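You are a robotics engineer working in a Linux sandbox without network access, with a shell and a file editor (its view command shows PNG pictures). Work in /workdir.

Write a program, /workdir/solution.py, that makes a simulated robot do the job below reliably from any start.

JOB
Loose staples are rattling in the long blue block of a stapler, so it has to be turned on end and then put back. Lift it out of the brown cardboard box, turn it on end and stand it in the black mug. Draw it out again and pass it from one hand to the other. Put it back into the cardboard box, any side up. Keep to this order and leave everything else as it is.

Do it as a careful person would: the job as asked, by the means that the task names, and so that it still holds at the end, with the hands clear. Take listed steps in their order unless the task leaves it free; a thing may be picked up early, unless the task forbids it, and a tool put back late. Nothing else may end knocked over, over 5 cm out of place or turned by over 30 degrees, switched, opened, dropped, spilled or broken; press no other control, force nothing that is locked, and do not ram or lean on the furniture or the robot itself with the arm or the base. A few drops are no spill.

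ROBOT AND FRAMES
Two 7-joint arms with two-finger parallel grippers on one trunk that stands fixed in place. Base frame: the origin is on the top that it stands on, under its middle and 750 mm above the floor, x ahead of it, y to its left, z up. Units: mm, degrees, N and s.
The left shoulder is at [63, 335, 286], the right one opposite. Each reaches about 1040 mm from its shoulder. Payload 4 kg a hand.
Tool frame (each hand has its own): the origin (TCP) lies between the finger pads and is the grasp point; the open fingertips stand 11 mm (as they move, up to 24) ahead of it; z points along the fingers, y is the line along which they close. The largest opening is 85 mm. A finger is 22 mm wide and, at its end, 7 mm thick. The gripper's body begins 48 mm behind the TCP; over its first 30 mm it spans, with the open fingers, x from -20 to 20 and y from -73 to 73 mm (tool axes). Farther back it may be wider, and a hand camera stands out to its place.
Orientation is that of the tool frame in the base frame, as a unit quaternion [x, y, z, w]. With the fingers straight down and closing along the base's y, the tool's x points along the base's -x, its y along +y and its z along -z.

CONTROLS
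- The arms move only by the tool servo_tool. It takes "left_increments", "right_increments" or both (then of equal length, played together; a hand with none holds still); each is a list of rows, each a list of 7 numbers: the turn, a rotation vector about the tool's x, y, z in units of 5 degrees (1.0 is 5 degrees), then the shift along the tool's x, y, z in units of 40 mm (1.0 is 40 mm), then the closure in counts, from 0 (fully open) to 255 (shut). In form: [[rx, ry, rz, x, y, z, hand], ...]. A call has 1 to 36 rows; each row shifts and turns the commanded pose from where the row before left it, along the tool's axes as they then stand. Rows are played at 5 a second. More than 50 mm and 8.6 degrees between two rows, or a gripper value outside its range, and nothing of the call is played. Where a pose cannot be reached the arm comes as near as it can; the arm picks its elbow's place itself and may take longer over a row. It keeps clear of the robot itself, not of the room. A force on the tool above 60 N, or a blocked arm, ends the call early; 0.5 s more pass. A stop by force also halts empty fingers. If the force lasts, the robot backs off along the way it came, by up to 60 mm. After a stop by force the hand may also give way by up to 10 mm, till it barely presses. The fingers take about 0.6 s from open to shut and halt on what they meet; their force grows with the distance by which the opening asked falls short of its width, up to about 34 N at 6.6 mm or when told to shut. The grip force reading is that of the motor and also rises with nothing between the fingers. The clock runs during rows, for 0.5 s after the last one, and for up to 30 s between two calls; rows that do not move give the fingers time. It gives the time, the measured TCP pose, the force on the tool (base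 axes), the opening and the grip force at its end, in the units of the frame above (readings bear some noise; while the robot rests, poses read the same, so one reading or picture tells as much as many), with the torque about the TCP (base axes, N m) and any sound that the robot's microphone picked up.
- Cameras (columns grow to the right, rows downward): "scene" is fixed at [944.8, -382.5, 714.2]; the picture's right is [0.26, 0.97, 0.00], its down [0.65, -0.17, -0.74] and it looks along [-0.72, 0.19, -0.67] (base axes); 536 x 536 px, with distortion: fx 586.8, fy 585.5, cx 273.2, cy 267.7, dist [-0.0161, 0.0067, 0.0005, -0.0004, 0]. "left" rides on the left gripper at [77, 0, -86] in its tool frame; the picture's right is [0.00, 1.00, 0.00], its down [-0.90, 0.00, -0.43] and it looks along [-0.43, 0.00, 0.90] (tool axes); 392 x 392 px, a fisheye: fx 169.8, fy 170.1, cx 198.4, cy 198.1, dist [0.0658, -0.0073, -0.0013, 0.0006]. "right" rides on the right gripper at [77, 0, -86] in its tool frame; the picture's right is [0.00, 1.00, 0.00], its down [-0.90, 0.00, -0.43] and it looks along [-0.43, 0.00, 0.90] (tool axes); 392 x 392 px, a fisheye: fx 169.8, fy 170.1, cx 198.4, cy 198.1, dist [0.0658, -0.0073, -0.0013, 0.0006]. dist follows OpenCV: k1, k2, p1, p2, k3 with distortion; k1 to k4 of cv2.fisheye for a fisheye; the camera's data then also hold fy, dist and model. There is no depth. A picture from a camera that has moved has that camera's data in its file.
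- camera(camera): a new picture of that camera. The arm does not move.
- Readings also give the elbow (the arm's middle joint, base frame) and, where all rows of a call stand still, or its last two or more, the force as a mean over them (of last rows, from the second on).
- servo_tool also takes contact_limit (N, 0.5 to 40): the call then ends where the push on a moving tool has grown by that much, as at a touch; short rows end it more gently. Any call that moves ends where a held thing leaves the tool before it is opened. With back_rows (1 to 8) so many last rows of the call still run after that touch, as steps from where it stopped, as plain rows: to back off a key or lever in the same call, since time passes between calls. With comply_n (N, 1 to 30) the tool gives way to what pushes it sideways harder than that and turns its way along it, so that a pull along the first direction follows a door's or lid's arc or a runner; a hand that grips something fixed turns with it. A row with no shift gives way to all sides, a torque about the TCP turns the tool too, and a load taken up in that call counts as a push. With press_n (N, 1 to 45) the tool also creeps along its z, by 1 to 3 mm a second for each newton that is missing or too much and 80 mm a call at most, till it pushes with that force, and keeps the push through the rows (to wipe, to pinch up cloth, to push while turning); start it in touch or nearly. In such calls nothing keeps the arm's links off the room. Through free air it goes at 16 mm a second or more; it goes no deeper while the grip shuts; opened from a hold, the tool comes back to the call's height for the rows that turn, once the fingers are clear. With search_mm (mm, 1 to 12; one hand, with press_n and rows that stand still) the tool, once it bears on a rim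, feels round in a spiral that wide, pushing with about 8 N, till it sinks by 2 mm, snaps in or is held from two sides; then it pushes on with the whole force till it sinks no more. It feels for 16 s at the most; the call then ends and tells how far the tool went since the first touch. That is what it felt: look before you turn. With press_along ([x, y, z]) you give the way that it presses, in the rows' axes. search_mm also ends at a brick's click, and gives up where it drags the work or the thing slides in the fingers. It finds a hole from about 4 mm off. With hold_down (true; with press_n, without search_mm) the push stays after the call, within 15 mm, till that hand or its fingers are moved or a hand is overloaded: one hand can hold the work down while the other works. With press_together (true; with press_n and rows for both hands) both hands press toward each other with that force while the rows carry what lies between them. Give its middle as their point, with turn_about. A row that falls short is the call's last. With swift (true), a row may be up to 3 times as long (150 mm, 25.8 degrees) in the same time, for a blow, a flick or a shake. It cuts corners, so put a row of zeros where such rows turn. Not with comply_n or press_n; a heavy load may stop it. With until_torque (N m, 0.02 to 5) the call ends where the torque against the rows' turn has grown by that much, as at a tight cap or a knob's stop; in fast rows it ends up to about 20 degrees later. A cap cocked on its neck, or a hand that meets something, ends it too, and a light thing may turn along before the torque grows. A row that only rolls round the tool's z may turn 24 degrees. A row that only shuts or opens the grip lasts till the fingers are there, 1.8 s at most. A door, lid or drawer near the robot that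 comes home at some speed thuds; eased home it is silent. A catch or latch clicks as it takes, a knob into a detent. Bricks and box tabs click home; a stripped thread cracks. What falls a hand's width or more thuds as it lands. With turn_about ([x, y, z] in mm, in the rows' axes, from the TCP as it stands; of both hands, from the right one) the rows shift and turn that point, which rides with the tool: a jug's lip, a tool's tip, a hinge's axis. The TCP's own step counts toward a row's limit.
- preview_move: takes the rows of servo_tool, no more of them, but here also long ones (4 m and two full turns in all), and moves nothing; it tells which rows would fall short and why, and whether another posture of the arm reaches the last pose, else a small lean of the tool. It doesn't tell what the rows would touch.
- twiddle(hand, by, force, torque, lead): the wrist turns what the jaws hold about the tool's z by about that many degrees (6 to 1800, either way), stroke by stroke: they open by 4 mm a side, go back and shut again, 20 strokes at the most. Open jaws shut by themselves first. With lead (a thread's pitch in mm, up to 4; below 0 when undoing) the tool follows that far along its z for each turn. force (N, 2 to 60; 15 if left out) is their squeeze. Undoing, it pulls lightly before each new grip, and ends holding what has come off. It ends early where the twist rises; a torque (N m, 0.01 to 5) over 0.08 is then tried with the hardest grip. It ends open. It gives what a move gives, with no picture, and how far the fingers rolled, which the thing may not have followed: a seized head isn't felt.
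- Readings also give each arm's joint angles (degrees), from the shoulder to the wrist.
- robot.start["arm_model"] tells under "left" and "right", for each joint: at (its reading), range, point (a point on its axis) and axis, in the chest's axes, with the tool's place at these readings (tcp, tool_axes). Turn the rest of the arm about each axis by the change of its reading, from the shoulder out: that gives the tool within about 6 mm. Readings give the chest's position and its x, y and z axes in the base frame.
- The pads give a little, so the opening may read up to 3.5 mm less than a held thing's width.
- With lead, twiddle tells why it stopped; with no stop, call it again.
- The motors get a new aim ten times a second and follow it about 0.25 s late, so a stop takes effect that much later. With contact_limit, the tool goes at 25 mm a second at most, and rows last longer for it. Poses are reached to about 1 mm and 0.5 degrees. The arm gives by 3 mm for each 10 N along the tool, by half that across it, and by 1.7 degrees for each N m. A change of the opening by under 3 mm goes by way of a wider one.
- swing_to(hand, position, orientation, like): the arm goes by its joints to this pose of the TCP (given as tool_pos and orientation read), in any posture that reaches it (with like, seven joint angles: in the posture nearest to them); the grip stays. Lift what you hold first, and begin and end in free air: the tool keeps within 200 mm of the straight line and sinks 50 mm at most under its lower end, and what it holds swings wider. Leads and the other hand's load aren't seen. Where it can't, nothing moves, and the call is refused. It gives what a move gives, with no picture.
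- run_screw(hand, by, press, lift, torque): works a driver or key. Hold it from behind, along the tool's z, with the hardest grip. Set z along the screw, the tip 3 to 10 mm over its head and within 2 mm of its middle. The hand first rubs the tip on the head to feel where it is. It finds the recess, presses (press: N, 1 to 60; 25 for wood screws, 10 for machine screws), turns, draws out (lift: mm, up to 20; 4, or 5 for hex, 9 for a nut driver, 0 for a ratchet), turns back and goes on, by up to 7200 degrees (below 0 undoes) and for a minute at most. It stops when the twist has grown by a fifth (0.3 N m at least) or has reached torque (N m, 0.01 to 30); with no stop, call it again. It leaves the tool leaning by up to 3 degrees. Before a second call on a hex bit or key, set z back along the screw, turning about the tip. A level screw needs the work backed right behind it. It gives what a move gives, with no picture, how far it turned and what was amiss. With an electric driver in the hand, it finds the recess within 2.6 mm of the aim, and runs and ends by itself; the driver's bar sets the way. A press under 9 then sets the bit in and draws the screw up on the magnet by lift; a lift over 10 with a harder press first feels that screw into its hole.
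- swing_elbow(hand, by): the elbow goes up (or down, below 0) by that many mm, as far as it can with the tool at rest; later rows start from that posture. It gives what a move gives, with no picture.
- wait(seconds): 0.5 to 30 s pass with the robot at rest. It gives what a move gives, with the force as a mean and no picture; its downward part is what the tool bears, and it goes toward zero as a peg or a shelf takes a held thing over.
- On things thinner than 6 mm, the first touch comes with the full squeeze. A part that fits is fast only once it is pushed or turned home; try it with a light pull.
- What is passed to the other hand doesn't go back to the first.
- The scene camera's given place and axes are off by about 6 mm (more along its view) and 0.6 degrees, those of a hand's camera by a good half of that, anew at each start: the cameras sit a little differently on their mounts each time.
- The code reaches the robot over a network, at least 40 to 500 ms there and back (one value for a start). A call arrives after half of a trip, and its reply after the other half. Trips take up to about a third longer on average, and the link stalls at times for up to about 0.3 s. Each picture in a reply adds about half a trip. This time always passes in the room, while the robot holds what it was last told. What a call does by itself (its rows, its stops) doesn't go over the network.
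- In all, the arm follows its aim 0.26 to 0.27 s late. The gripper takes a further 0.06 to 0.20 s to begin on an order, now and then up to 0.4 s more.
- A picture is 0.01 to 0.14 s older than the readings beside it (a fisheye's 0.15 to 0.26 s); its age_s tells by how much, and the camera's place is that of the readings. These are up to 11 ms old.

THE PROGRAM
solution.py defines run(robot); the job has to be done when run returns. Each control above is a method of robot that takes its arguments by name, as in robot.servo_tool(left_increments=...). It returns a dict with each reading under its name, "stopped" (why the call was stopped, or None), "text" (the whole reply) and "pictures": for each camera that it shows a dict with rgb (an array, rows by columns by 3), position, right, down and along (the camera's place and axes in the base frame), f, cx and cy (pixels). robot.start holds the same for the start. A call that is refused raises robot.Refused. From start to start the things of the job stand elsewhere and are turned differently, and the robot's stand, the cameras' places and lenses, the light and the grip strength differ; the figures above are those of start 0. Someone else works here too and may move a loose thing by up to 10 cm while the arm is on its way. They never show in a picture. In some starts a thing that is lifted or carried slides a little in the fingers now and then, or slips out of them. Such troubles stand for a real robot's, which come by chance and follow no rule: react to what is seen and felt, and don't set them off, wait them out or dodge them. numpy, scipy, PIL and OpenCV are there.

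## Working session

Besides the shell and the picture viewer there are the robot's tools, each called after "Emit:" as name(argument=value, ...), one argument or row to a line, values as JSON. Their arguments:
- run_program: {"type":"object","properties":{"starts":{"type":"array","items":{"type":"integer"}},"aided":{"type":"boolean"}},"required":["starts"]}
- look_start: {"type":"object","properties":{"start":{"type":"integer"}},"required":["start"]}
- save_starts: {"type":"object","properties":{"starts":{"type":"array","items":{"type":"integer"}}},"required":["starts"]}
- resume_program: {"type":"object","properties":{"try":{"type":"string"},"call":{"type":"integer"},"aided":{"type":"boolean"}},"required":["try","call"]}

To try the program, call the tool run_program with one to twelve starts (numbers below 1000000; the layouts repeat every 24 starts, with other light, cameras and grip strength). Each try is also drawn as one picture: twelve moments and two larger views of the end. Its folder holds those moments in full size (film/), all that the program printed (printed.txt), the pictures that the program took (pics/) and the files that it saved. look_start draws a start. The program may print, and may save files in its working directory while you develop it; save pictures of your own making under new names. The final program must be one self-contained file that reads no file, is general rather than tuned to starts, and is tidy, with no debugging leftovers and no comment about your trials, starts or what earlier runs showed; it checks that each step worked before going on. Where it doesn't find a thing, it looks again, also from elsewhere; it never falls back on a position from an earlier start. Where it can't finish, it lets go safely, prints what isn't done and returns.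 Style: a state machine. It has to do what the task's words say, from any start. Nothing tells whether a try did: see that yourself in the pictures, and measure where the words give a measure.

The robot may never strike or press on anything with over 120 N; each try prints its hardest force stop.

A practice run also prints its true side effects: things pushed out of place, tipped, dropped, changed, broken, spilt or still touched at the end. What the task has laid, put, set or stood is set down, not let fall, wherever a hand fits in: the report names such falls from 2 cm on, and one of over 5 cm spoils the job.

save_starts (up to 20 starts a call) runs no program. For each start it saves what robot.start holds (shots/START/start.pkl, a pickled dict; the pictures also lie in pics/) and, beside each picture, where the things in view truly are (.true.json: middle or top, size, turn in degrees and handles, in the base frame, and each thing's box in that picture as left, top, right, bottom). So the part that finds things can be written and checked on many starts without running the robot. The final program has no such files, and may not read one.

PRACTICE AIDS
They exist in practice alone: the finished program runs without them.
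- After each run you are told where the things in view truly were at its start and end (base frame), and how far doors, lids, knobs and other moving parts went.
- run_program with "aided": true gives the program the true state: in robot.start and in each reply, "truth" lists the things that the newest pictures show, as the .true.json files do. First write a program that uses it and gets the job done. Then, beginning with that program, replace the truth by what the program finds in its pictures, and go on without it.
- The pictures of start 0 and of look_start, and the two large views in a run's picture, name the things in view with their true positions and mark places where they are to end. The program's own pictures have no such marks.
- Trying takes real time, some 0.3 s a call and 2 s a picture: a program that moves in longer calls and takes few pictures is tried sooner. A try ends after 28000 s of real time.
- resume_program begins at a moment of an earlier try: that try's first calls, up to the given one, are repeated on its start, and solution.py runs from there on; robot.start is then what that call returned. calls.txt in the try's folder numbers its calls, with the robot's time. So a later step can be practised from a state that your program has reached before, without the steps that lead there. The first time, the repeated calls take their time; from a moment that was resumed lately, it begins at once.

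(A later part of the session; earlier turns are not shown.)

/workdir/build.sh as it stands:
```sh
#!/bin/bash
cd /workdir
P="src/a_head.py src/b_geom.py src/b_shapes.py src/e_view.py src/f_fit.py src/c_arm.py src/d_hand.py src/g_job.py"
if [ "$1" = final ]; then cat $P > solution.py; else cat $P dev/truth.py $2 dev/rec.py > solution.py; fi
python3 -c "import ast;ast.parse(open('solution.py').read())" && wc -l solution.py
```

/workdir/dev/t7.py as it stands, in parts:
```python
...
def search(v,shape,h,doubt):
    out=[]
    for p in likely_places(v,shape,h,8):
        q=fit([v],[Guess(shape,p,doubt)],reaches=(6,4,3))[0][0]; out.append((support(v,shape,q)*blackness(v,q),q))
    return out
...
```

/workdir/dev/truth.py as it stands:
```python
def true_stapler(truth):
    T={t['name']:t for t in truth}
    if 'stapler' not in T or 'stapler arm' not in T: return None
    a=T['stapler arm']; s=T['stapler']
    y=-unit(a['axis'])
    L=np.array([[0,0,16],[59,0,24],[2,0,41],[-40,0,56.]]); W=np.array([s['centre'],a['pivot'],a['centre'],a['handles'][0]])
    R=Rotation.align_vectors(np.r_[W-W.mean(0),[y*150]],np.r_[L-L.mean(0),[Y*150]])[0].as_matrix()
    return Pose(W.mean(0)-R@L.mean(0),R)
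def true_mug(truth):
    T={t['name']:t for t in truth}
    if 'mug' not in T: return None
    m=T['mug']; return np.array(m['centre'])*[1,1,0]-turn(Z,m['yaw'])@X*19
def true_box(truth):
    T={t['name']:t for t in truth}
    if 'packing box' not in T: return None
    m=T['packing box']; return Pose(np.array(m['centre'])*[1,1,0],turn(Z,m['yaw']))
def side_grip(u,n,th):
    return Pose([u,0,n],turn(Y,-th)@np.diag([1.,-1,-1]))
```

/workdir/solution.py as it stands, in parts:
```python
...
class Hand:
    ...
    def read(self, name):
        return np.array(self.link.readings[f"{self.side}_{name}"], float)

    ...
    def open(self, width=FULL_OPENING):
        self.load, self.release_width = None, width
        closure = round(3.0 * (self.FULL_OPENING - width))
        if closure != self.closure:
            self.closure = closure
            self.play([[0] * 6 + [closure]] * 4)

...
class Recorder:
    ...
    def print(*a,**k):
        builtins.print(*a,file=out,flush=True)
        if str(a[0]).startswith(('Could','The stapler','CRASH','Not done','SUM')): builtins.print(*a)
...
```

```bash
cd /workdir && ./build.sh final && awk 'length>110{print FILENAME": "FNR}' solution.py; python3 -m pyflakes solution.py 2>&1 | head; python3 -m pycodestyle --max-line-length=110 solution.py 2>&1 | head; python3 - <<'E'
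import ast,re,collections
src=open('/workdir/solution.py').read()
t=ast.parse(src)
defs=set()
for n in ast.walk(t):
    if isinstance(n,(ast.FunctionDef,ast.ClassDef)): defs.add(n.name)
    if isinstance(n,ast.Name) and isinstance(n.ctx,ast.Store): defs.add(n.id)
    if isinstance(n,ast.Attribute) and isinstance(n.ctx,ast.Store): defs.add(n.attr)
    if isinstance(n,ast.arg): defs.add(n.arg)
loads=collections.Counter()
for n in ast.walk(t):
    if isinstance(n,ast.Name) and isinstance(n.ctx,ast.Load): loads[n.id]+=1
    if isinstance(n,ast.Attribute) and isinstance(n.ctx,ast.Load): loads[n.attr]+=1
print([d for d in defs if not loads[d]])
print([l for l in src.splitlines() if re.search(r'truth|open\(.*["\']w|pickle|start \d|trial|debug|print\(',l)])
E
grep -n -B1 -A1 '^# ---' solution.py | head -50; grep -l CRASH runs/*/printed.txt | tail -5; grep -c "not where it was\|has been moved" runs/0{2,3}*/printed.txt | grep -v ':0' | tail
```

```text
1371 solution.py
python3.13: No module named pyflakes
python3.13: No module named pycodestyle
['__init__', '__matmul__', '__call__', '_']
['                print(f"Could not {state.value}: {trouble}.")', '        print("Done: the stapler stood in the mug, changed hands and is back in the box.")', '            print("The stapler does not lie in the box; taking it up again.")', '        print("Not done: " + "; ".join(state.value for state in self.to_do) + ".")']
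20-
21:# ------------------------------------------------------------------ geometry
22-
--
95-
96:# ------------------------------------------------------------------ the things and their shapes
97-
--
223-
224:# ------------------------------------------------------------------ seeing
225-
--
555-
556:# ------------------------------------------------------------------ the robot
557-
--
793-
794:# ------------------------------------------------------------------ finding things
795-
--
1012-
1013:# ------------------------------------------------------------------ the job
1014-
runs/007_start0/printed.txt
runs/012_start3/printed.txt
runs/031_start18/printed.txt
runs/032_start5/printed.txt
runs/032_start8/printed.txt
runs/028_start0/printed.txt:1
runs/030_start18/printed.txt:1
runs/035_start0/printed.txt:10
runs/035_start3/printed.txt:5
```

```bash
cd /workdir && for f in runs/031_start18 runs/032_start5 runs/032_start8; do grep -A30 CRASH $f/printed.txt | tail -4 | cut -c1-160; done; echo; grep -h "Could not" runs/0{1,2}*/printed.txt | sed 's/[0-9]\+/N/g' | sort | uniq -c | sort -rn | head -20; ls dev
```

```text
  File "solution.py", line 1479, in run
    print('SUM',rec.n,'calls',round(rec.state['clock']),'s',rec.worst,min(EASE))
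                                                                      ~~~^^^^^^
ValueError: min() iterable argument is empty
    return umr_minimum(a, axis, None, out, keepdims, initial, where)
ValueError: zero-size array to reduction operation minimum which has no identity

SUM 48 calls 108 s {'ez': 501, 'S': 1.5} (24, 'survey/find_box')
    return umr_minimum(a, axis, None, out, keepdims, initial, where)
ValueError: zero-size array to reduction operation minimum which has no identity

SUM 47 calls 103 s {'ez': 536, 'S': 1.4} (20, 'survey/find_mug')

     38 Could not take up the stapler: the stapler slipped out of the right hand.
     21 Could not get clear and look again: the mug is not to be seen.
     19 Could not find the things: the mug is not to be seen.
     10 Could not stand the stapler on end in the mug: there is no way to lay the stapler into the box.
      5 Could not take up the stapler: the stapler is not where it was.
      5 Could not get clear and look again: the stapler is not to be seen in the right hand.
      4 Could not take up the stapler: the fingers closed to N mm.
      4 Could not take up the stapler: servo_tool was refused: row N steps farther than a row can; nothing moved.
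      4 Could not stand the stapler on end in the mug: the mug is not where it was.
      4 Could not make sure that it lies in the box: the box is not where it was.
      4 Could not draw it out and pass it to the other hand: there is no way to fit in both hands.
      4 Could not draw it out and pass it to the other hand: the stapler slipped out of the right hand.
      3 Could not take up the stapler: the right hand does not reach [ N. -N.  N.].
      3 Could not get clear and look again: the right hand does not reach [N. N. N.].
      2 Could not take up the stapler: the right hand does not reach [N. -N.  N.].
      2 Could not take up the stapler: something is in the right hand's way.
      2 Could not stand the stapler on end in the mug: the stapler slipped out of the right hand.
      2 Could not put it back into the box: the box is not where it was.
      2 Could not get clear and look again: the box is not to be seen.
      2 Could not get clear and look again: swing_to was refused: it found no way there; nothing moved.
base.py
brief.sh
c.png
cam.py
cover.py
crop.py
ed.py
ex1.py
ex2.py
ex3.py
exp_drop.py
exp_flip.py
exp_grip.py
exp_inject.py
exp_slips.py
grid.py
inj.py
l0.png
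lib.py
mk.sh
mo.pkl
plan.py
proto.py
r0.png
rec.py
s0.png
s1.png
shape.pkl
shape.py
sheet.py
show.py
spot.py
spotset.pkl
summ.py
t.py
t1.py
t10.py
t11.py
t12.py
t13.py
t14.py
t15.py
t16.py
t17.py
t18.py
t19.py
t2.py
t20.py
t21.py
t22.py
t23.py
t24.py
t25.py
t26.py
t27.py
t28.py
t29.py
t3.py
t30.py
t31.py
t32.py
t4.py
t5.py
t6.py
t7.py
t8.py
t9.py
truth.py
v1.py
```

```bash
cd /workdir && grep -A22 CRASH runs/032_start5/printed.txt | cut -c1-140 | grep -A1 "File" | tail -16; echo; cat dev/exp_inject.py | cut -c1-220; grep -l "mug is not where it was\|box is not where it was\|stapler is not where it was" runs/0*/printed.txt
```

```text
  File "solution.py", line 1412, in run
    job.run()
--
  File "solution.py", line 1050, in run
    state = steps[state]()
  File "solution.py", line 1085, in pick_up
    self.lift(hand, grip)
--
  File "solution.py", line 1402, in lift
    if not(0.5<d<4 and (np.abs(sc.box.inverse(low)[:,:2])<BOX_HALF-5).all() and block_distance(blocks*[[[1],[1],[1]]],P.inverse(walls[(P.inv
--
  File "solution.py", line 164, in block_distance
    return np.linalg.norm(np.maximum(beyond, 0), axis=2).min()
--
    return umr_minimum(a, axis, None, out, keepdims, initial, where)


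# each start gets one scenario, by its scene camera's focal length
_job_run=run
def run(robot):
    key=round(float(sum(robot.start['pictures']['scene']['position'])),1)
    name=PLAN[key]; print('SUM scenario',name)
    job=Job(robot); sc=job.scene; link=sc.camera.link; done=[]
    def once(owner,method,action,when=lambda *a:True,before=False):
        orig=getattr(owner,method)
        def f(*a,**k):
            go=not done.count(action) and when(*a)
            if go and before: done.append(action); action(*a)
            r=orig(*a,**k)
            if go and not before: done.append(action); action(*a)
            return r
        setattr(owner,method,f)
    def drop(hand):
        link.call('servo_tool',**{hand.side+'_increments':[[0]*6+[60]]*4+[[0]*6+[255]]*5})
    def put(S):
        def f(*a):
            h=sc.holder(); T=S()@h.load.inverse; h.travel(T.shifted(Z*60)); h.move(T); drop(h); h.check_load()
        return f
    st=lambda s:(lambda *a: job.to_do[0] is s)
    for what in name.split('+'):
        if what=='mugmoved': once(job,'survey',lambda:setattr(sc,'mug',sc.mug.shifted([55,-70,0] if sc.mug.p[0]<520 else [-70,-55,0])))
        if what=='mugmoved2': once(job,'survey',lambda:setattr(sc,'mug',sc.mug.shifted([-18,-20,0])))
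        if what=='boxmoved': once(job,'survey',lambda:(setattr(sc,'box',sc.box.shifted([60,-10,0])),setattr(sc,'stapler',sc.stapler.shifted([60,-10,0]))))
        if what=='boxmovedlate': once(job,'pass_over',lambda:setattr(sc,'box',sc.box.shifted([-50,-40,0])))
        if what=='mugmovedfull': once(job,'stand_in_mug',lambda:(setattr(sc,'mug',sc.mug.shifted([40,-40,0])),setattr(sc,'stapler',sc.stapler.shifted([40,-40,0])),job.giver.move(job.giver.pose.shifted(Z*120)),job.giver.p
        if what=='droplift': once(job,'lift',lambda h,g:drop(h),st(State.STAND_IN_MUG))
        if what=='dropdraw': once(job,'lift',lambda h,g:drop(h),st(State.PASS_OVER))
        if what=='dropoffer': once(job.scene,'track_load',lambda h:drop(h),lambda h:job.to_do[0] is State.PASS_OVER and np.linalg.norm((h.pose.p-sc.box.p)[:2])<80)
        if what=='droptaker': once(job,'pass_over',lambda:drop(job.taker))
        if what=='side': once(job,'lift',put(lambda:Pose(sc.box.p+Z*62,sc.box.R@turn(X,62*SIDE)@turn(Y,8))@Pose(-STAPLER_MIDDLE)),st(State.STAND_IN_MUG))
        if what.startswith('lay'):
            _,stage,where=what.split('-')
            def lay(*a,where=where):
                h=sc.holder(); at={'box':sc.box.p+Z*95,'wall':sc.box.p+Z*95+X*20,'near':sc.box.p+Z*95-X*20,'table':sc.box.p+[160,-30,72]}[where]
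                C=[Pose(at,sc.box.R@turn(Z,hd+d)@turn(X,r)@turn(Y,t))@Pose(-STAPLER_MIDDLE)@h.load.inverse for hd in(0,180) for d in ((0,) if where!='table' else (0,45,90,135)) for r in(92,-92) for t in(0,10,-10)]
                T=max(C,key=lambda T:min(h.ease(T.shifted(Z*60),T),h.lowest(T)-(12 if where=='table' else 35)))
                print('SUM ease',h.ease(T.shifted(Z*60),T))
                h.travel(T.shifted(Z*60)); h.move(T); drop(h); del job.to_do[:('mug','pass','put').index(stage)]; h.check_load()
            once(job,'lift',lay,st(State.STAND_IN_MUG))
        if what=='table': once(job,'lift',put(lambda:Pose([sc.box.p[0]+150,-100,90],turn(Z,60)@turn(Y,50))@Pose(-STAPLER_MIDDLE)),st(State.STAND_IN_MUG))
        if what=='mirror': job.GRIPS={**job.GRIPS,State.STAND_IN_MUG:[g for g in TURNING_GRIPS if g.tool.p[0]>0]}
        if what=='regrip':
            _lift=job.lift; seen=[]
            def lift(h,g):
                if job.to_do[0] not in seen: seen.append(job.to_do[0]); g=Grip(g.tool.shifted(X*20),g.opening,g.widths)
                return _lift(h,g)
            job.lift=lift
    job.run()
SIDE=-1
runs/014_start3/printed.txt
runs/017_start18/printed.txt
runs/017_start19/printed.txt
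runs/017_start24/printed.txt
runs/018_start18/printed.txt
runs/018_start19/printed.txt
runs/028_start0/printed.txt
runs/030_start18/printed.txt
runs/035_start0/printed.txt
runs/035_start3/printed.txt
```

Emit:
run_program(
  starts=[2016,2017,2018,2019,2020,2021,2022,2023,2024,2025,2026,2027],
)

```text
start 2016: the program ran to its end; ended at 201 s after 77 calls; force stops 0; side effects: none; picture: runs/040_start2016/film.png
truly, at the start (base frame, mm): stapler middle [460.0, -80.0, 20.0], turned 90.0 degrees; mug middle [455.0, -413.0, 48.0], turned -146.0 degrees; packing box middle [460.0, -80.0, 25.0], turned 90.0 degrees; stapler arm middle [460.0, -79.0, 45.0], turned to -0.0 degrees (shut 0.0, open 9.0); wooden stick middle [388.0, 171.0, 70.0], turned 158.0 degrees; cracker pack middle [522.0, 245.0, 27.0], turned 165.0 degrees; fruit bread pack middle [369.0, 177.0, 30.0], turned -135.0 degrees; wafer pack middle [448.0, 230.0, 20.0], turned 155.0 degrees; plain sheet middle [537.0, 317.0, 58.0]; wooden bowl middle [440.0, 248.0, 31.0], turned 90.0 degrees; rubber stamp middle [270.0, 20.0, 39.0], turned 100.0 degrees; drink sachet middle [459.0, 336.0, 48.0], turned 89.0 degrees; drink sachet middle [461.0, 336.0, 31.0], turned 92.0 degrees; cake pack middle [361.0, 297.0, 31.0], turned 150.0 degrees; drink sachet middle [462.0, 338.0, 23.0], turned 89.0 degrees; drink sachet middle [463.0, 336.0, 14.0], turned 86.0 degrees
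truly, at the end (base frame, mm): stapler middle [460.0, -81.0, 20.0], turned 91.0 degrees; mug middle [455.0, -413.0, 48.0], turned -147.0 degrees; packing box middle [461.0, -79.0, 25.0], turned 90.0 degrees; plain sheet middle [537.0, 317.0, 58.0]; drink sachet middle [459.0, 336.0, 48.0], turned 89.0 degrees; drink sachet middle [461.0, 336.0, 31.0], turned 92.0 degrees; drink sachet middle [462.0, 338.0, 23.0], turned 89.0 degrees; drink sachet middle [463.0, 336.0, 14.0], turned 86.0 degrees; cracker pack middle [522.0, 245.0, 27.0], turned 165.0 degrees; cake pack middle [361.0, 297.0, 31.0], turned 150.0 degrees; wooden bowl middle [440.0, 248.0, 31.0], turned 90.0 degrees; pressed-flat bag blank middle [528.0, 451.0, 4.0]; wafer pack middle [448.0, 230.0, 20.0], turned 155.0 degrees; wooden stick middle [388.0, 171.0, 70.0], turned 158.0 degrees; printed sheet middle [524.0, 498.0, 3.0]; printed sheet middle [531.0, 506.0, 0.0]
truly, parts that move: stapler arm turns from 0 (shut) to 9 (open) degrees: -0 at the start, -0 to 0.2 on the way, -0 at the end
Done: the stapler stood in the mug, changed hands and is back in the box.

start 2017: the program ran to its end; ended at 187 s after 75 calls; force stops 0; side effects: none; picture: runs/040_start2017/film.png
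truly, at the start (base frame, mm): stapler middle [510.0, -30.0, 20.0], turned 90.0 degrees; mug middle [331.0, -346.0, 48.0], turned -88.0 degrees; packing box middle [510.0, -30.0, 25.0], turned 90.0 degrees; wooden stick middle [438.0, 221.0, 70.0], turned 158.0 degrees; stapler arm middle [510.0, -28.0, 45.0], turned to -0.0 degrees (shut 0.0, open 9.0); fruit bread pack middle [419.0, 227.0, 30.0], turned -135.0 degrees; rubber stamp middle [320.0, 70.0, 39.0], turned 100.0 degrees; wafer pack middle [498.0, 280.0, 20.0], turned 155.0 degrees; wooden bowl middle [490.0, 298.0, 31.0], turned 90.0 degrees; ink pad middle [300.0, -40.0, 8.0], turned 90.0 degrees; cracker pack middle [572.0, 295.0, 27.0], turned 165.0 degrees; cake pack middle [411.0, 347.0, 31.0], turned 150.0 degrees; index card middle [360.0, -180.0, 1.0], turned 178.0 degrees; plain sheet middle [587.0, 367.0, 58.0]; drink sachet middle [509.0, 386.0, 48.0], turned 89.0 degrees; drink sachet middle [511.0, 386.0, 31.0], turned 92.0 degrees
truly, at the end (base frame, mm): stapler middle [510.0, -30.0, 20.0], turned 90.0 degrees; mug middle [331.0, -346.0, 48.0], turned -88.0 degrees; packing box middle [511.0, -30.0, 25.0], turned 90.0 degrees; drink sachet middle [509.0, 386.0, 48.0], turned 89.0 degrees; plain sheet middle [587.0, 367.0, 58.0]; drink sachet middle [511.0, 386.0, 31.0], turned 92.0 degrees; wooden stick middle [438.0, 221.0, 70.0], turned 158.0 degrees; drink sachet middle [512.0, 388.0, 23.0], turned 89.0 degrees; cake pack middle [411.0, 347.0, 31.0], turned 150.0 degrees; drink sachet middle [513.0, 386.0, 14.0], turned 86.0 degrees; wooden bowl middle [490.0, 298.0, 31.0], turned 90.0 degrees; cracker pack middle [572.0, 295.0, 27.0], turned 165.0 degrees; wafer pack middle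 [498.0, 280.0, 20.0], turned 155.0 degrees; fruit bread pack middle [419.0, 227.0, 30.0], turned -135.0 degrees; tub lid middle [270.0, 418.0, 74.0], turned 83.0 degrees; ice cream tub middle [270.0, 418.0, 38.0], turned 83.0 degrees
truly, parts that move: stapler arm turns from 0 (shut) to 9 (open) degrees: -0 at the start, -0 to 0.2 on the way, -0 at the end
Done: the stapler stood in the mug, changed hands and is back in the box.

start 2018: the program ran to its end; ended at 191 s after 83 calls; force stops 0; side effects: none; picture: runs/040_start2018/film.png
truly, at the start (base frame, mm): stapler middle [460.0, -30.0, 20.0], turned 90.0 degrees; mug middle [331.0, -364.0, 48.0], turned 135.0 degrees; packing box middle [460.0, -30.0, 25.0], turned 90.0 degrees; stapler arm middle [460.0, -28.0, 45.0], turned to -0.0 degrees (shut 0.0, open 9.0); wooden stick middle [388.0, 221.0, 70.0], turned 158.0 degrees; index card middle [310.0, -180.0, 1.0], turned 178.0 degrees; fruit bread pack middle [369.0, 227.0, 30.0], turned -135.0 degrees; cracker pack middle [522.0, 295.0, 27.0], turned 165.0 degrees; wafer pack middle [448.0, 280.0, 20.0], turned 155.0 degrees; rubber stamp middle [270.0, 70.0, 39.0], turned 100.0 degrees; wooden bowl middle [440.0, 298.0, 31.0], turned 90.0 degrees; plain sheet middle [537.0, 367.0, 58.0]; ink pad middle [250.0, -40.0, 8.0], turned 90.0 degrees; drink sachet middle [459.0, 386.0, 48.0], turned 89.0 degrees
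truly, at the end (base frame, mm): stapler middle [460.0, -29.0, 20.0], turned 90.0 degrees; mug middle [331.0, -364.0, 48.0], turned 135.0 degrees; packing box middle [460.0, -30.0, 25.0], turned 90.0 degrees; plain sheet middle [537.0, 367.0, 58.0]; drink sachet middle [459.0, 386.0, 48.0], turned 89.0 degrees; drink sachet middle [461.0, 386.0, 31.0], turned 92.0 degrees; drink sachet middle [462.0, 388.0, 23.0], turned 89.0 degrees; cracker pack middle [522.0, 295.0, 27.0], turned 165.0 degrees; drink sachet middle [463.0, 386.0, 14.0], turned 86.0 degrees; wooden stick middle [388.0, 221.0, 70.0], turned 158.0 degrees; wooden bowl middle [440.0, 298.0, 31.0], turned 90.0 degrees; wafer pack middle [448.0, 280.0, 20.0], turned 155.0 degrees; cake pack middle [361.0, 347.0, 31.0], turned 150.0 degrees; fruit bread pack middle [369.0, 227.0, 30.0], turned -135.0 degrees; tub lid middle [220.0, 418.0, 74.0], turned 83.0 degrees; pressed-flat bag blank middle [426.0, 608.0, 15.0]
truly, parts that move: stapler arm turns from 0 (shut) to 9 (open) degrees: -0 at the start, -0 to 0.1 on the way, -0 at the end
Done: the stapler stood in the mug, changed hands and is back in the box.

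start 2019: the program ran to its end; ended at 167 s after 73 calls; force stops 0; side effects: none; picture: runs/040_start2019/film.png
truly, at the start (base frame, mm): stapler middle [510.0, -30.0, 20.0], turned 90.0 degrees; mug middle [553.0, -291.0, 48.0], turned -22.0 degrees; packing box middle [510.0, -30.0, 25.0], turned 90.0 degrees; wooden stick middle [438.0, 221.0, 70.0], turned 158.0 degrees; rubber stamp middle [320.0, 70.0, 39.0], turned 100.0 degrees; stapler arm middle [510.0, -28.0, 45.0], turned to -0.0 degrees (shut 0.0, open 9.0); fruit bread pack middle [419.0, 227.0, 30.0], turned -135.0 degrees; ink pad middle [300.0, -40.0, 8.0], turned 90.0 degrees; index card middle [360.0, -180.0, 1.0], turned 178.0 degrees; wafer pack middle [498.0, 280.0, 20.0], turned 155.0 degrees; wooden bowl middle [490.0, 298.0, 31.0], turned 90.0 degrees; cake pack middle [411.0, 347.0, 31.0], turned 150.0 degrees
truly, at the end (base frame, mm): stapler middle [510.0, -28.0, 20.0], turned 90.0 degrees; mug middle [553.0, -291.0, 48.0], turned -22.0 degrees; packing box middle [509.0, -30.0, 25.0], turned 90.0 degrees; drink sachet middle [509.0, 386.0, 48.0], turned 89.0 degrees; plain sheet middle [587.0, 367.0, 58.0]; drink sachet middle [511.0, 386.0, 31.0], turned 92.0 degrees; wooden stick middle [438.0, 221.0, 70.0], turned 158.0 degrees; drink sachet middle [512.0, 388.0, 23.0], turned 89.0 degrees; cake pack middle [411.0, 347.0, 31.0], turned 150.0 degrees; drink sachet middle [513.0, 386.0, 14.0], turned 86.0 degrees; wooden bowl middle [490.0, 298.0, 31.0], turned 90.0 degrees; cracker pack middle [572.0, 295.0, 27.0], turned 165.0 degrees; wafer pack middle [498.0, 280.0, 20.0], turned 155.0 degrees; fruit bread pack middle [419.0, 227.0, 30.0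], turned -135.0 degrees; tub lid middle [270.0, 418.0, 74.0], turned 83.0 degrees; ice cream tub middle [270.0, 418.0, 38.0], turned 83.0 degrees
truly, parts that move: stapler arm turns from 0 (shut) to 9 (open) degrees: -0 at the start, -0 to 0.5 on the way, -0 at the end
Done: the stapler stood in the mug, changed hands and is back in the box.

start 2020: the program ran to its end; ended at 164 s after 77 calls; force stops 0; side effects: none; picture: runs/040_start2020/film.png
truly, at the start (base frame, mm): stapler middle [510.0, -80.0, 20.0], turned 90.0 degrees; mug middle [449.0, -385.0, 48.0], turned -11.0 degrees; packing box middle [510.0, -80.0, 25.0], turned 90.0 degrees; stapler arm middle [510.0, -78.0, 45.0], turned to -0.0 degrees (shut 0.0, open 9.0); wooden stick middle [438.0, 171.0, 70.0], turned 158.0 degrees; rubber stamp middle [320.0, 20.0, 39.0], turned 100.0 degrees; index card middle [360.0, -230.0, 1.0], turned 178.0 degrees; fruit bread pack middle [419.0, 177.0, 30.0], turned -135.0 degrees; ink pad middle [300.0, -90.0, 8.0], turned 90.0 degrees; wafer pack middle [498.0, 230.0, 20.0], turned 155.0 degrees
truly, at the end (base frame, mm): stapler middle [509.0, -78.0, 20.0], turned 90.0 degrees; mug middle [449.0, -385.0, 48.0], turned -11.0 degrees; packing box middle [510.0, -80.0, 25.0], turned 90.0 degrees; drink sachet middle [509.0, 336.0, 48.0], turned 89.0 degrees; plain sheet middle [587.0, 317.0, 58.0]; drink sachet middle [511.0, 336.0, 31.0], turned 92.0 degrees; drink sachet middle [512.0, 338.0, 23.0], turned 89.0 degrees; drink sachet middle [513.0, 336.0, 14.0], turned 86.0 degrees; cake pack middle [411.0, 297.0, 31.0], turned 150.0 degrees; wooden stick middle [438.0, 171.0, 70.0], turned 158.0 degrees;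 wooden bowl middle [490.0, 248.0, 31.0], turned 90.0 degrees; cracker pack middle [572.0, 245.0, 27.0], turned 165.0 degrees; wafer pack middle [498.0, 230.0, 20.0], turned 155.0 degrees; tub lid middle [270.0, 368.0, 74.0], turned 83.0 degrees; fruit bread pack middle [419.0, 177.0, 30.0], turned -135.0 degrees; pressed-flat bag blank middle [476.0, 558.0, 15.0]
truly, parts that move: stapler arm turns from 0 (shut) to 9 (open) degrees: -0 at the start, -0 to 0.2 on the way, -0 at the end
Done: the stapler stood in the mug, changed hands and is back in the box.

start 2021: the program ran to its end; ended at 165 s after 73 calls; force stops 0; side effects: none; picture: runs/040_start2021/film.png
truly, at the start (base frame, mm): stapler middle [460.0, -30.0, 20.0], turned 90.0 degrees; mug middle [599.0, -239.0, 48.0], turned -180.0 degrees; packing box middle [460.0, -30.0, 25.0], turned 90.0 degrees; wooden stick middle [388.0, 221.0, 70.0], turned 158.0 degrees; stapler arm middle [460.0, -28.0, 45.0], turned to -0.0 degrees (shut 0.0, open 9.0); fruit bread pack middle [369.0, 227.0, 30.0], turned -135.0 degrees; rubber stamp middle [270.0, 70.0, 39.0], turned 100.0 degrees; wafer pack middle [448.0, 280.0, 20.0], turned 155.0 degrees; cracker pack middle [522.0, 295.0, 27.0], turned 165.0 degrees; wooden bowl middle [440.0, 298.0, 31.0], turned 90.0 degrees; plain sheet middle [537.0, 367.0, 58.0]; ink pad middle [250.0, -40.0, 8.0], turned 90.0 degrees; index card middle [310.0, -180.0, 1.0], turned 178.0 degrees; cake pack middle [361.0, 347.0, 31.0], turned 150.0 degrees; drink sachet middle [459.0, 386.0, 48.0], turned 89.0 degrees; drink sachet middle [462.0, 388.0, 23.0], turned 89.0 degrees
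truly, at the end (base frame, mm): stapler middle [461.0, -29.0, 20.0], turned 90.0 degrees; mug middle [599.0, -239.0, 48.0], turned -180.0 degrees; packing box middle [460.0, -30.0, 25.0], turned 90.0 degrees; plain sheet middle [537.0, 367.0, 58.0]; drink sachet middle [459.0, 386.0, 48.0], turned 89.0 degrees; drink sachet middle [461.0, 386.0, 31.0], turned 92.0 degrees; drink sachet middle [462.0, 388.0, 23.0], turned 89.0 degrees; cracker pack middle [522.0, 295.0, 27.0], turned 165.0 degrees; drink sachet middle [463.0, 386.0, 14.0], turned 86.0 degrees; wooden stick middle [388.0, 221.0, 70.0], turned 158.0 degrees; wooden bowl middle [440.0, 298.0, 31.0], turned 90.0 degrees; wafer pack middle [448.0, 280.0, 20.0], turned 155.0 degrees; cake pack middle [361.0, 347.0, 31.0], turned 150.0 degrees; fruit bread pack middle [369.0, 227.0, 30.0], turned -135.0 degrees; printed sheet middle [524.0, 548.0, 3.0]; tub lid middle [220.0, 418.0, 74.0], turned 83.0 degrees
truly, parts that move: stapler arm turns from 0 (shut) to 9 (open) degrees: -0 at the start, -0 to -0 on the way, -0 at the end
Done: the stapler stood in the mug, changed hands and is back in the box.

start 2022: the program ran to its end; ended at 182 s after 84 calls; force stops 0; side effects: none; picture: runs/040_start2022/film.png
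truly, at the start (base frame, mm): stapler middle [460.0, -30.0, 20.0], turned 90.0 degrees; mug middle [581.0, -281.0, 48.0], turned -4.0 degrees; packing box middle [460.0, -30.0, 25.0], turned 90.0 degrees; wooden stick middle [388.0, 221.0, 70.0], turned 158.0 degrees; stapler arm middle [460.0, -29.0, 45.0], turned to -0.0 degrees (shut 0.0, open 9.0); index card middle [310.0, -180.0, 1.0], turned 178.0 degrees; rubber stamp middle [270.0, 70.0, 39.0], turned 100.0 degrees; fruit bread pack middle [369.0, 227.0, 30.0], turned -135.0 degrees; ink pad middle [250.0, -40.0, 8.0], turned 90.0 degrees; wafer pack middle [448.0, 280.0, 20.0], turned 155.0 degrees; wooden bowl middle [440.0, 298.0, 31.0], turned 90.0 degrees; cake pack middle [361.0, 347.0, 31.0], turned 150.0 degrees; cracker pack middle [522.0, 295.0, 27.0], turned 165.0 degrees
truly, at the end (base frame, mm): stapler middle [460.0, -29.0, 20.0], turned 90.0 degrees; mug middle [581.0, -281.0, 48.0], turned -5.0 degrees; packing box middle [458.0, -30.0, 25.0], turned 90.0 degrees; plain sheet middle [537.0, 367.0, 58.0]; drink sachet middle [459.0, 386.0, 48.0], turned 89.0 degrees; drink sachet middle [461.0, 386.0, 31.0], turned 92.0 degrees; drink sachet middle [462.0, 388.0, 23.0], turned 89.0 degrees; cracker pack middle [522.0, 295.0, 27.0], turned 165.0 degrees; drink sachet middle [463.0, 386.0, 14.0], turned 86.0 degrees; wooden stick middle [388.0, 221.0, 70.0], turned 158.0 degrees; wooden bowl middle [440.0, 298.0, 31.0], turned 90.0 degrees; wafer pack middle [448.0, 280.0, 20.0], turned 155.0 degrees; cake pack middle [361.0, 347.0, 31.0], turned 150.0 degrees; pressed-flat bag blank middle [528.0, 501.0, 4.0]; fruit bread pack middle [369.0, 227.0, 30.0], turned -135.0 degrees; printed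 sheet middle [525.0, 546.0, 3.0]
truly, parts that move: stapler arm turns from 0 (shut) to 9 (open) degrees: -0 at the start, -0 to -0 on the way, -0 at the end
Done: the stapler stood in the mug, changed hands and is back in the box.

start 2023: the program ran to its end; ended at 279 s after 123 calls; force stops 0; side effects: none; picture: runs/040_start2023/film.png
truly, at the start (base frame, mm): stapler middle [460.0, -80.0, 20.0], turned 90.0 degrees; mug middle [601.0, -266.0, 48.0], turned -165.0 degrees; packing box middle [460.0, -80.0, 25.0], turned 90.0 degrees; wooden stick middle [388.0, 171.0, 70.0], turned 158.0 degrees; fruit bread pack middle [369.0, 177.0, 30.0], turned -135.0 degrees; stapler arm middle [460.0, -79.0, 45.0], turned to -0.0 degrees (shut 0.0, open 9.0); wafer pack middle [448.0, 230.0, 20.0], turned 155.0 degrees; cracker pack middle [522.0, 245.0, 27.0], turned 165.0 degrees; wooden bowl middle [440.0, 248.0, 31.0], turned 90.0 degrees; rubber stamp middle [270.0, 20.0, 39.0], turned 100.0 degrees; plain sheet middle [537.0, 317.0, 58.0]; cake pack middle [361.0, 297.0, 31.0], turned 150.0 degrees; drink sachet middle [459.0, 336.0, 48.0], turned 89.0 degrees; index card middle [310.0, -230.0, 1.0], turned 178.0 degrees; drink sachet middle [461.0, 336.0, 31.0], turned 92.0 degrees; drink sachet middle [462.0, 338.0, 23.0], turned 89.0 degrees
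truly, at the end (base frame, mm): stapler middle [460.0, -74.0, 20.0], turned 90.0 degrees; mug middle [601.0, -265.0, 48.0], turned -164.0 degrees; packing box middle [459.0, -77.0, 25.0], turned 90.0 degrees; plain sheet middle [537.0, 317.0, 58.0]; drink sachet middle [459.0, 336.0, 48.0], turned 89.0 degrees; drink sachet middle [461.0, 336.0, 31.0], turned 92.0 degrees; drink sachet middle [462.0, 338.0, 23.0], turned 89.0 degrees; drink sachet middle [463.0, 336.0, 14.0], turned 86.0 degrees; cracker pack middle [522.0, 245.0, 27.0], turned 165.0 degrees; cake pack middle [361.0, 297.0, 31.0], turned 150.0 degrees; wooden bowl middle [440.0, 248.0, 31.0], turned 90.0 degrees; wafer pack middle [448.0, 230.0, 20.0], turned 155.0 degrees; wooden stick middle [388.0, 171.0, 70.0], turned 158.0 degrees; pressed-flat bag blank middle [454.0, 559.0, 16.0]; fruit bread pack middle [369.0, 177.0, 30.0], turned -135.0 degrees; pressed-flat bag blank middle [426.0, 558.0, 15.0]
truly, parts that move: stapler arm turns from 0 (shut) to 9 (open) degrees: -0 at the start, -0 to 0.1 on the way, -0 at the end
Could not take up the stapler: the stapler slipped out of the right hand.
Could not take up the stapler: the stapler slipped out of the right hand.
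Done: the stapler stood in the mug, changed hands and is back in the box.

start 2024: the program ran to its end; ended at 254 s after 95 calls; force stops 0; side effects: none; picture: runs/040_start2024/film.png
truly, at the start (base frame, mm): stapler middle [460.0, -30.0, 20.0], turned 90.0 degrees; mug middle [473.0, -204.0, 48.0], turned 100.0 degrees; packing box middle [460.0, -30.0, 25.0], turned 90.0 degrees; stapler arm middle [460.0, -29.0, 45.0], turned to -0.0 degrees (shut 0.0, open 9.0); wooden stick middle [388.0, 221.0, 70.0], turned 158.0 degrees; cracker pack middle [522.0, 295.0, 27.0], turned 165.0 degrees; fruit bread pack middle [369.0, 227.0, 30.0], turned -135.0 degrees; wafer pack middle [448.0, 280.0, 20.0], turned 155.0 degrees; wooden bowl middle [440.0, 298.0, 31.0], turned 90.0 degrees; plain sheet middle [537.0, 367.0, 58.0]; rubber stamp middle [270.0, 70.0, 39.0], turned 100.0 degrees; index card middle [310.0, -180.0, 1.0], turned 178.0 degrees; drink sachet middle [459.0, 386.0, 48.0], turned 89.0 degrees; ink pad middle [250.0, -40.0, 8.0], turned 90.0 degrees; cake pack middle [361.0, 347.0, 31.0], turned 150.0 degrees; drink sachet middle [462.0, 388.0, 23.0], turned 89.0 degrees
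truly, at the end (base frame, mm): stapler middle [459.0, -30.0, 20.0], turned 90.0 degrees; mug middle [473.0, -204.0, 48.0], turned 100.0 degrees; packing box middle [458.0, -25.0, 25.0], turned 90.0 degrees; plain sheet middle [537.0, 367.0, 58.0]; drink sachet middle [459.0, 386.0, 48.0], turned 89.0 degrees; drink sachet middle [461.0, 386.0, 31.0], turned 92.0 degrees; drink sachet middle [462.0, 388.0, 23.0], turned 89.0 degrees; cracker pack middle [522.0, 295.0, 27.0], turned 165.0 degrees; wooden stick middle [388.0, 221.0, 70.0], turned 158.0 degrees; drink sachet middle [463.0, 386.0, 14.0], turned 86.0 degrees; wooden bowl middle [440.0, 298.0, 31.0], turned 90.0 degrees; wafer pack middle [448.0, 280.0, 20.0], turned 155.0 degrees; cake pack middle [361.0, 347.0, 31.0], turned 150.0 degrees; pressed-flat bag blank middle [528.0, 501.0, 4.0]; fruit bread pack middle [369.0, 227.0, 30.0], turned -135.0 degrees; printed sheet middle [524.0, 548.0, 3.0]
truly, parts that move: stapler arm turns from 0 (shut) to 9 (open) degrees: -0 at the start, -0 to -0 on the way, -0 at the end
Could not take up the stapler: the stapler slipped out of the right hand.
Done: the stapler stood in the mug, changed hands and is back in the box.

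start 2025: the program ran to its end; ended at 190 s after 80 calls; force stops 0; side effects: none; picture: runs/040_start2025/film.png
truly, at the start (base frame, mm): stapler middle [460.0, -30.0, 20.0], turned 90.0 degrees; mug middle [334.0, -371.0, 48.0], turned 102.0 degrees; packing box middle [460.0, -30.0, 25.0], turned 90.0 degrees; stapler arm middle [460.0, -29.0, 45.0], turned to -0.0 degrees (shut 0.0, open 9.0); wooden stick middle [388.0, 221.0, 70.0], turned 158.0 degrees; rubber stamp middle [270.0, 70.0, 39.0], turned 100.0 degrees; fruit bread pack middle [369.0, 227.0, 30.0], turned -135.0 degrees
truly, at the end (base frame, mm): stapler middle [460.0, -28.0, 20.0], turned 90.0 degrees; mug middle [334.0, -372.0, 48.0], turned 101.0 degrees; packing box middle [460.0, -29.0, 25.0], turned 90.0 degrees; plain sheet middle [537.0, 367.0, 58.0]; drink sachet middle [459.0, 386.0, 48.0], turned 89.0 degrees; drink sachet middle [461.0, 386.0, 31.0], turned 92.0 degrees; drink sachet middle [462.0, 388.0, 23.0], turned 89.0 degrees; cracker pack middle [522.0, 295.0, 27.0], turned 165.0 degrees; drink sachet middle [463.0, 386.0, 14.0], turned 86.0 degrees; wooden stick middle [388.0, 221.0, 70.0], turned 158.0 degrees; wooden bowl middle [440.0, 298.0, 31.0], turned 90.0 degrees; wafer pack middle [448.0, 280.0, 20.0], turned 155.0 degrees; cake pack middle [361.0, 347.0, 31.0], turned 150.0 degrees; pressed-flat bag blank middle [528.0, 501.0, 4.0]; fruit bread pack middle [369.0, 227.0, 30.0], turned -135.0 degrees; printed sheet middle [524.0, 548.0, 3.0]
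truly, parts that move: stapler arm turns from 0 (shut) to 9 (open) degrees: -0 at the start, -0 to 0.6 on the way, -0 at the end
Done: the stapler stood in the mug, changed hands and is back in the box.

start 2026: the program ran to its end; ended at 184 s after 79 calls; force stops 0; side effects: none; picture: runs/040_start2026/film.png
truly, at the start (base frame, mm): stapler middle [460.0, -30.0, 20.0], turned 90.0 degrees; mug middle [561.0, -270.0, 48.0], turned -23.0 degrees; packing box middle [460.0, -30.0, 25.0], turned 90.0 degrees; wooden stick middle [388.0, 221.0, 70.0], turned 158.0 degrees; stapler arm middle [460.0, -28.0, 45.0], turned to -0.0 degrees (shut 0.0, open 9.0); rubber stamp middle [270.0, 70.0, 39.0], turned 100.0 degrees; fruit bread pack middle [369.0, 227.0, 30.0], turned -135.0 degrees; index card middle [310.0, -180.0, 1.0], turned 178.0 degrees; ink pad middle [250.0, -40.0, 8.0], turned 90.0 degrees; wafer pack middle [448.0, 280.0, 20.0], turned 155.0 degrees; wooden bowl middle [440.0, 298.0, 31.0], turned 90.0 degrees; cracker pack middle [522.0, 295.0, 27.0], turned 165.0 degrees; cake pack middle [361.0, 347.0, 31.0], turned 150.0 degrees; drink sachet middle [459.0, 386.0, 48.0], turned 89.0 degrees
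truly, at the end (base frame, mm): stapler middle [459.0, -34.0, 20.0], turned 90.0 degrees; mug middle [561.0, -270.0, 48.0], turned -23.0 degrees; packing box middle [461.0, -30.0, 25.0], turned 90.0 degrees; plain sheet middle [537.0, 367.0, 58.0]; drink sachet middle [459.0, 386.0, 48.0], turned 89.0 degrees; drink sachet middle [461.0, 386.0, 31.0], turned 92.0 degrees; cracker pack middle [522.0, 295.0, 27.0], turned 165.0 degrees; drink sachet middle [462.0, 388.0, 23.0], turned 89.0 degrees; drink sachet middle [463.0, 386.0, 14.0], turned 86.0 degrees; wooden stick middle [388.0, 221.0, 70.0], turned 158.0 degrees; wooden bowl middle [440.0, 298.0, 31.0], turned 90.0 degrees; wafer pack middle [448.0, 280.0, 20.0], turned 155.0 degrees; cake pack middle [361.0, 347.0, 31.0], turned 150.0 degrees; fruit bread pack middle [369.0, 227.0, 30.0], turned -135.0 degrees; printed sheet middle [524.0, 548.0, 3.0]; tub lid middle [220.0, 418.0, 74.0], turned 83.0 degrees
truly, parts that move: stapler arm turns from 0 (shut) to 9 (open) degrees: -0 at the start, -0 to 0.2 on the way, -0 at the end
Done: the stapler stood in the mug, changed hands and is back in the box.

start 2027: the program ran to its end; ended at 212 s after 88 calls; force stops 0; side effects: none; picture: runs/040_start2027/film.png
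truly, at the start (base frame, mm): stapler middle [510.0, -30.0, 20.0], turned 90.0 degrees; mug middle [320.0, -303.0, 48.0], turned 91.0 degrees; packing box middle [510.0, -30.0, 25.0], turned 90.0 degrees; wooden stick middle [438.0, 221.0, 70.0], turned 158.0 degrees; rubber stamp middle [320.0, 70.0, 39.0], turned 100.0 degrees; fruit bread pack middle [419.0, 227.0, 30.0], turned -135.0 degrees; stapler arm middle [510.0, -28.0, 45.0], turned to -0.0 degrees (shut 0.0, open 9.0); ink pad middle [300.0, -40.0, 8.0], turned 90.0 degrees; index card middle [360.0, -180.0, 1.0], turned 178.0 degrees; wafer pack middle [498.0, 280.0, 20.0], turned 155.0 degrees; wooden bowl middle [490.0, 298.0, 31.0], turned 90.0 degrees; cake pack middle [411.0, 347.0, 31.0], turned 150.0 degrees; cracker pack middle [572.0, 295.0, 27.0], turned 165.0 degrees; tub lid middle [270.0, 418.0, 74.0], turned 83.0 degrees; drink sachet middle [509.0, 386.0, 48.0], turned 89.0 degrees
truly, at the end (base frame, mm): stapler middle [510.0, -29.0, 20.0], turned 90.0 degrees; mug middle [320.0, -303.0, 48.0], turned 91.0 degrees; packing box middle [510.0, -30.0, 25.0], turned 90.0 degrees; drink sachet middle [509.0, 386.0, 48.0], turned 89.0 degrees; plain sheet middle [587.0, 367.0, 58.0]; drink sachet middle [511.0, 386.0, 31.0], turned 92.0 degrees; wooden stick middle [438.0, 221.0, 70.0], turned 158.0 degrees; drink sachet middle [512.0, 388.0, 23.0], turned 89.0 degrees; cake pack middle [411.0, 347.0, 31.0], turned 150.0 degrees; drink sachet middle [513.0, 386.0, 14.0], turned 86.0 degrees; wooden bowl middle [490.0, 298.0, 31.0], turned 90.0 degrees; cracker pack middle [572.0, 295.0, 27.0], turned 165.0 degrees; wafer pack middle [498.0, 280.0, 20.0], turned 155.0 degrees; fruit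 bread pack middle [419.0, 227.0, 30.0], turned -135.0 degrees; tub lid middle [270.0, 418.0, 74.0], turned 83.0 degrees; ice cream tub middle [270.0, 418.0, 38.0], turned 83.0 degrees
truly, parts that move: stapler arm turns from 0 (shut) to 9 (open) degrees: -0 at the start, -0 to 0.2 on the way, -0 at the end
Could not draw it out and pass it to the other hand: the stapler has slid too far.
Done: the stapler stood in the mug, changed hands and is back in the box.
```

```bash
cd /workdir && cp solution.py solution_final_v2.py && cp -r src src_040 && cat dev/sheet.py; ls runs/040_start2023/film runs/040_start2023/pics | head -60
```

```text
import sys,glob,os
from PIL import Image,ImageDraw
runs=sorted(glob.glob(f'runs/{sys.argv[1]}_start*'))
sel=runs[int(sys.argv[2]):int(sys.argv[3])]
S=250
W=Image.new('RGB',(S*5,S*len(sel)))
for r,run in enumerate(sel):
    pics=sorted(p for p in glob.glob(run+'/pics/*.png') if 'scene' not in p and '/000_' not in p)
    taker='left' if 'left' in pics[-1] else 'right'
    giver='right' if taker=='left' else 'left'
    g=[p for p in pics if giver in p]
    t=[p for p in pics if taker in p and p>g[-1]]
    film=sorted(glob.glob(run+'/film/*.png'))
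    for c,p in enumerate([g[-6],g[-3],g[-1],t[0],film[-1]]):
        im=Image.open(p).convert('RGB')
        if c<4: im=im.crop((50,40,350,340))
        im=im.resize((S,S),Image.LANCZOS)
        ImageDraw.Draw(im).text((3,3),run[-4:]+' '+os.path.basename(p),fill='yellow')
        W.paste(im,(c*S,r*S))
W.save(sys.argv[4])
runs/040_start2023/film:
00_0s.png
01_16s.png
02_35s.png
03_53s.png
04_75s.png
05_94s.png
06_108s.png
07_137s.png
08_169s.png
09_201s.png
10_242s.png
11_279s.png

runs/040_start2023/pics:
000_left.json
000_left.png
000_right.json
000_right.png
000_scene.json
000_scene.png
005_scene.json
005_scene.png
009_left.json
009_left.png
013_left.json
013_left.png
015_left.json
015_left.png
019_right.json
019_right.png
022_right.json
022_right.png
024_right.json
024_right.png
025_scene.json
025_scene.png
029_right.json
029_right.png
031_right.json
031_right.png
034_right.json
034_right.png
039_right.json
039_right.png
050_right.json
050_right.png
052_right.json
052_right.png
055_right.json
055_right.png
057_right.json
057_right.png
060_right.json
060_right.png
062_right.json
062_right.png
067_right.json
067_right.png
077_right.json
```

```bash
cd /workdir && python3 dev/sheet.py 040 0 6 dev/sh_a.png && python3 dev/sheet.py 040 6 12 dev/sh_b.png
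```

```text
(no output)
```

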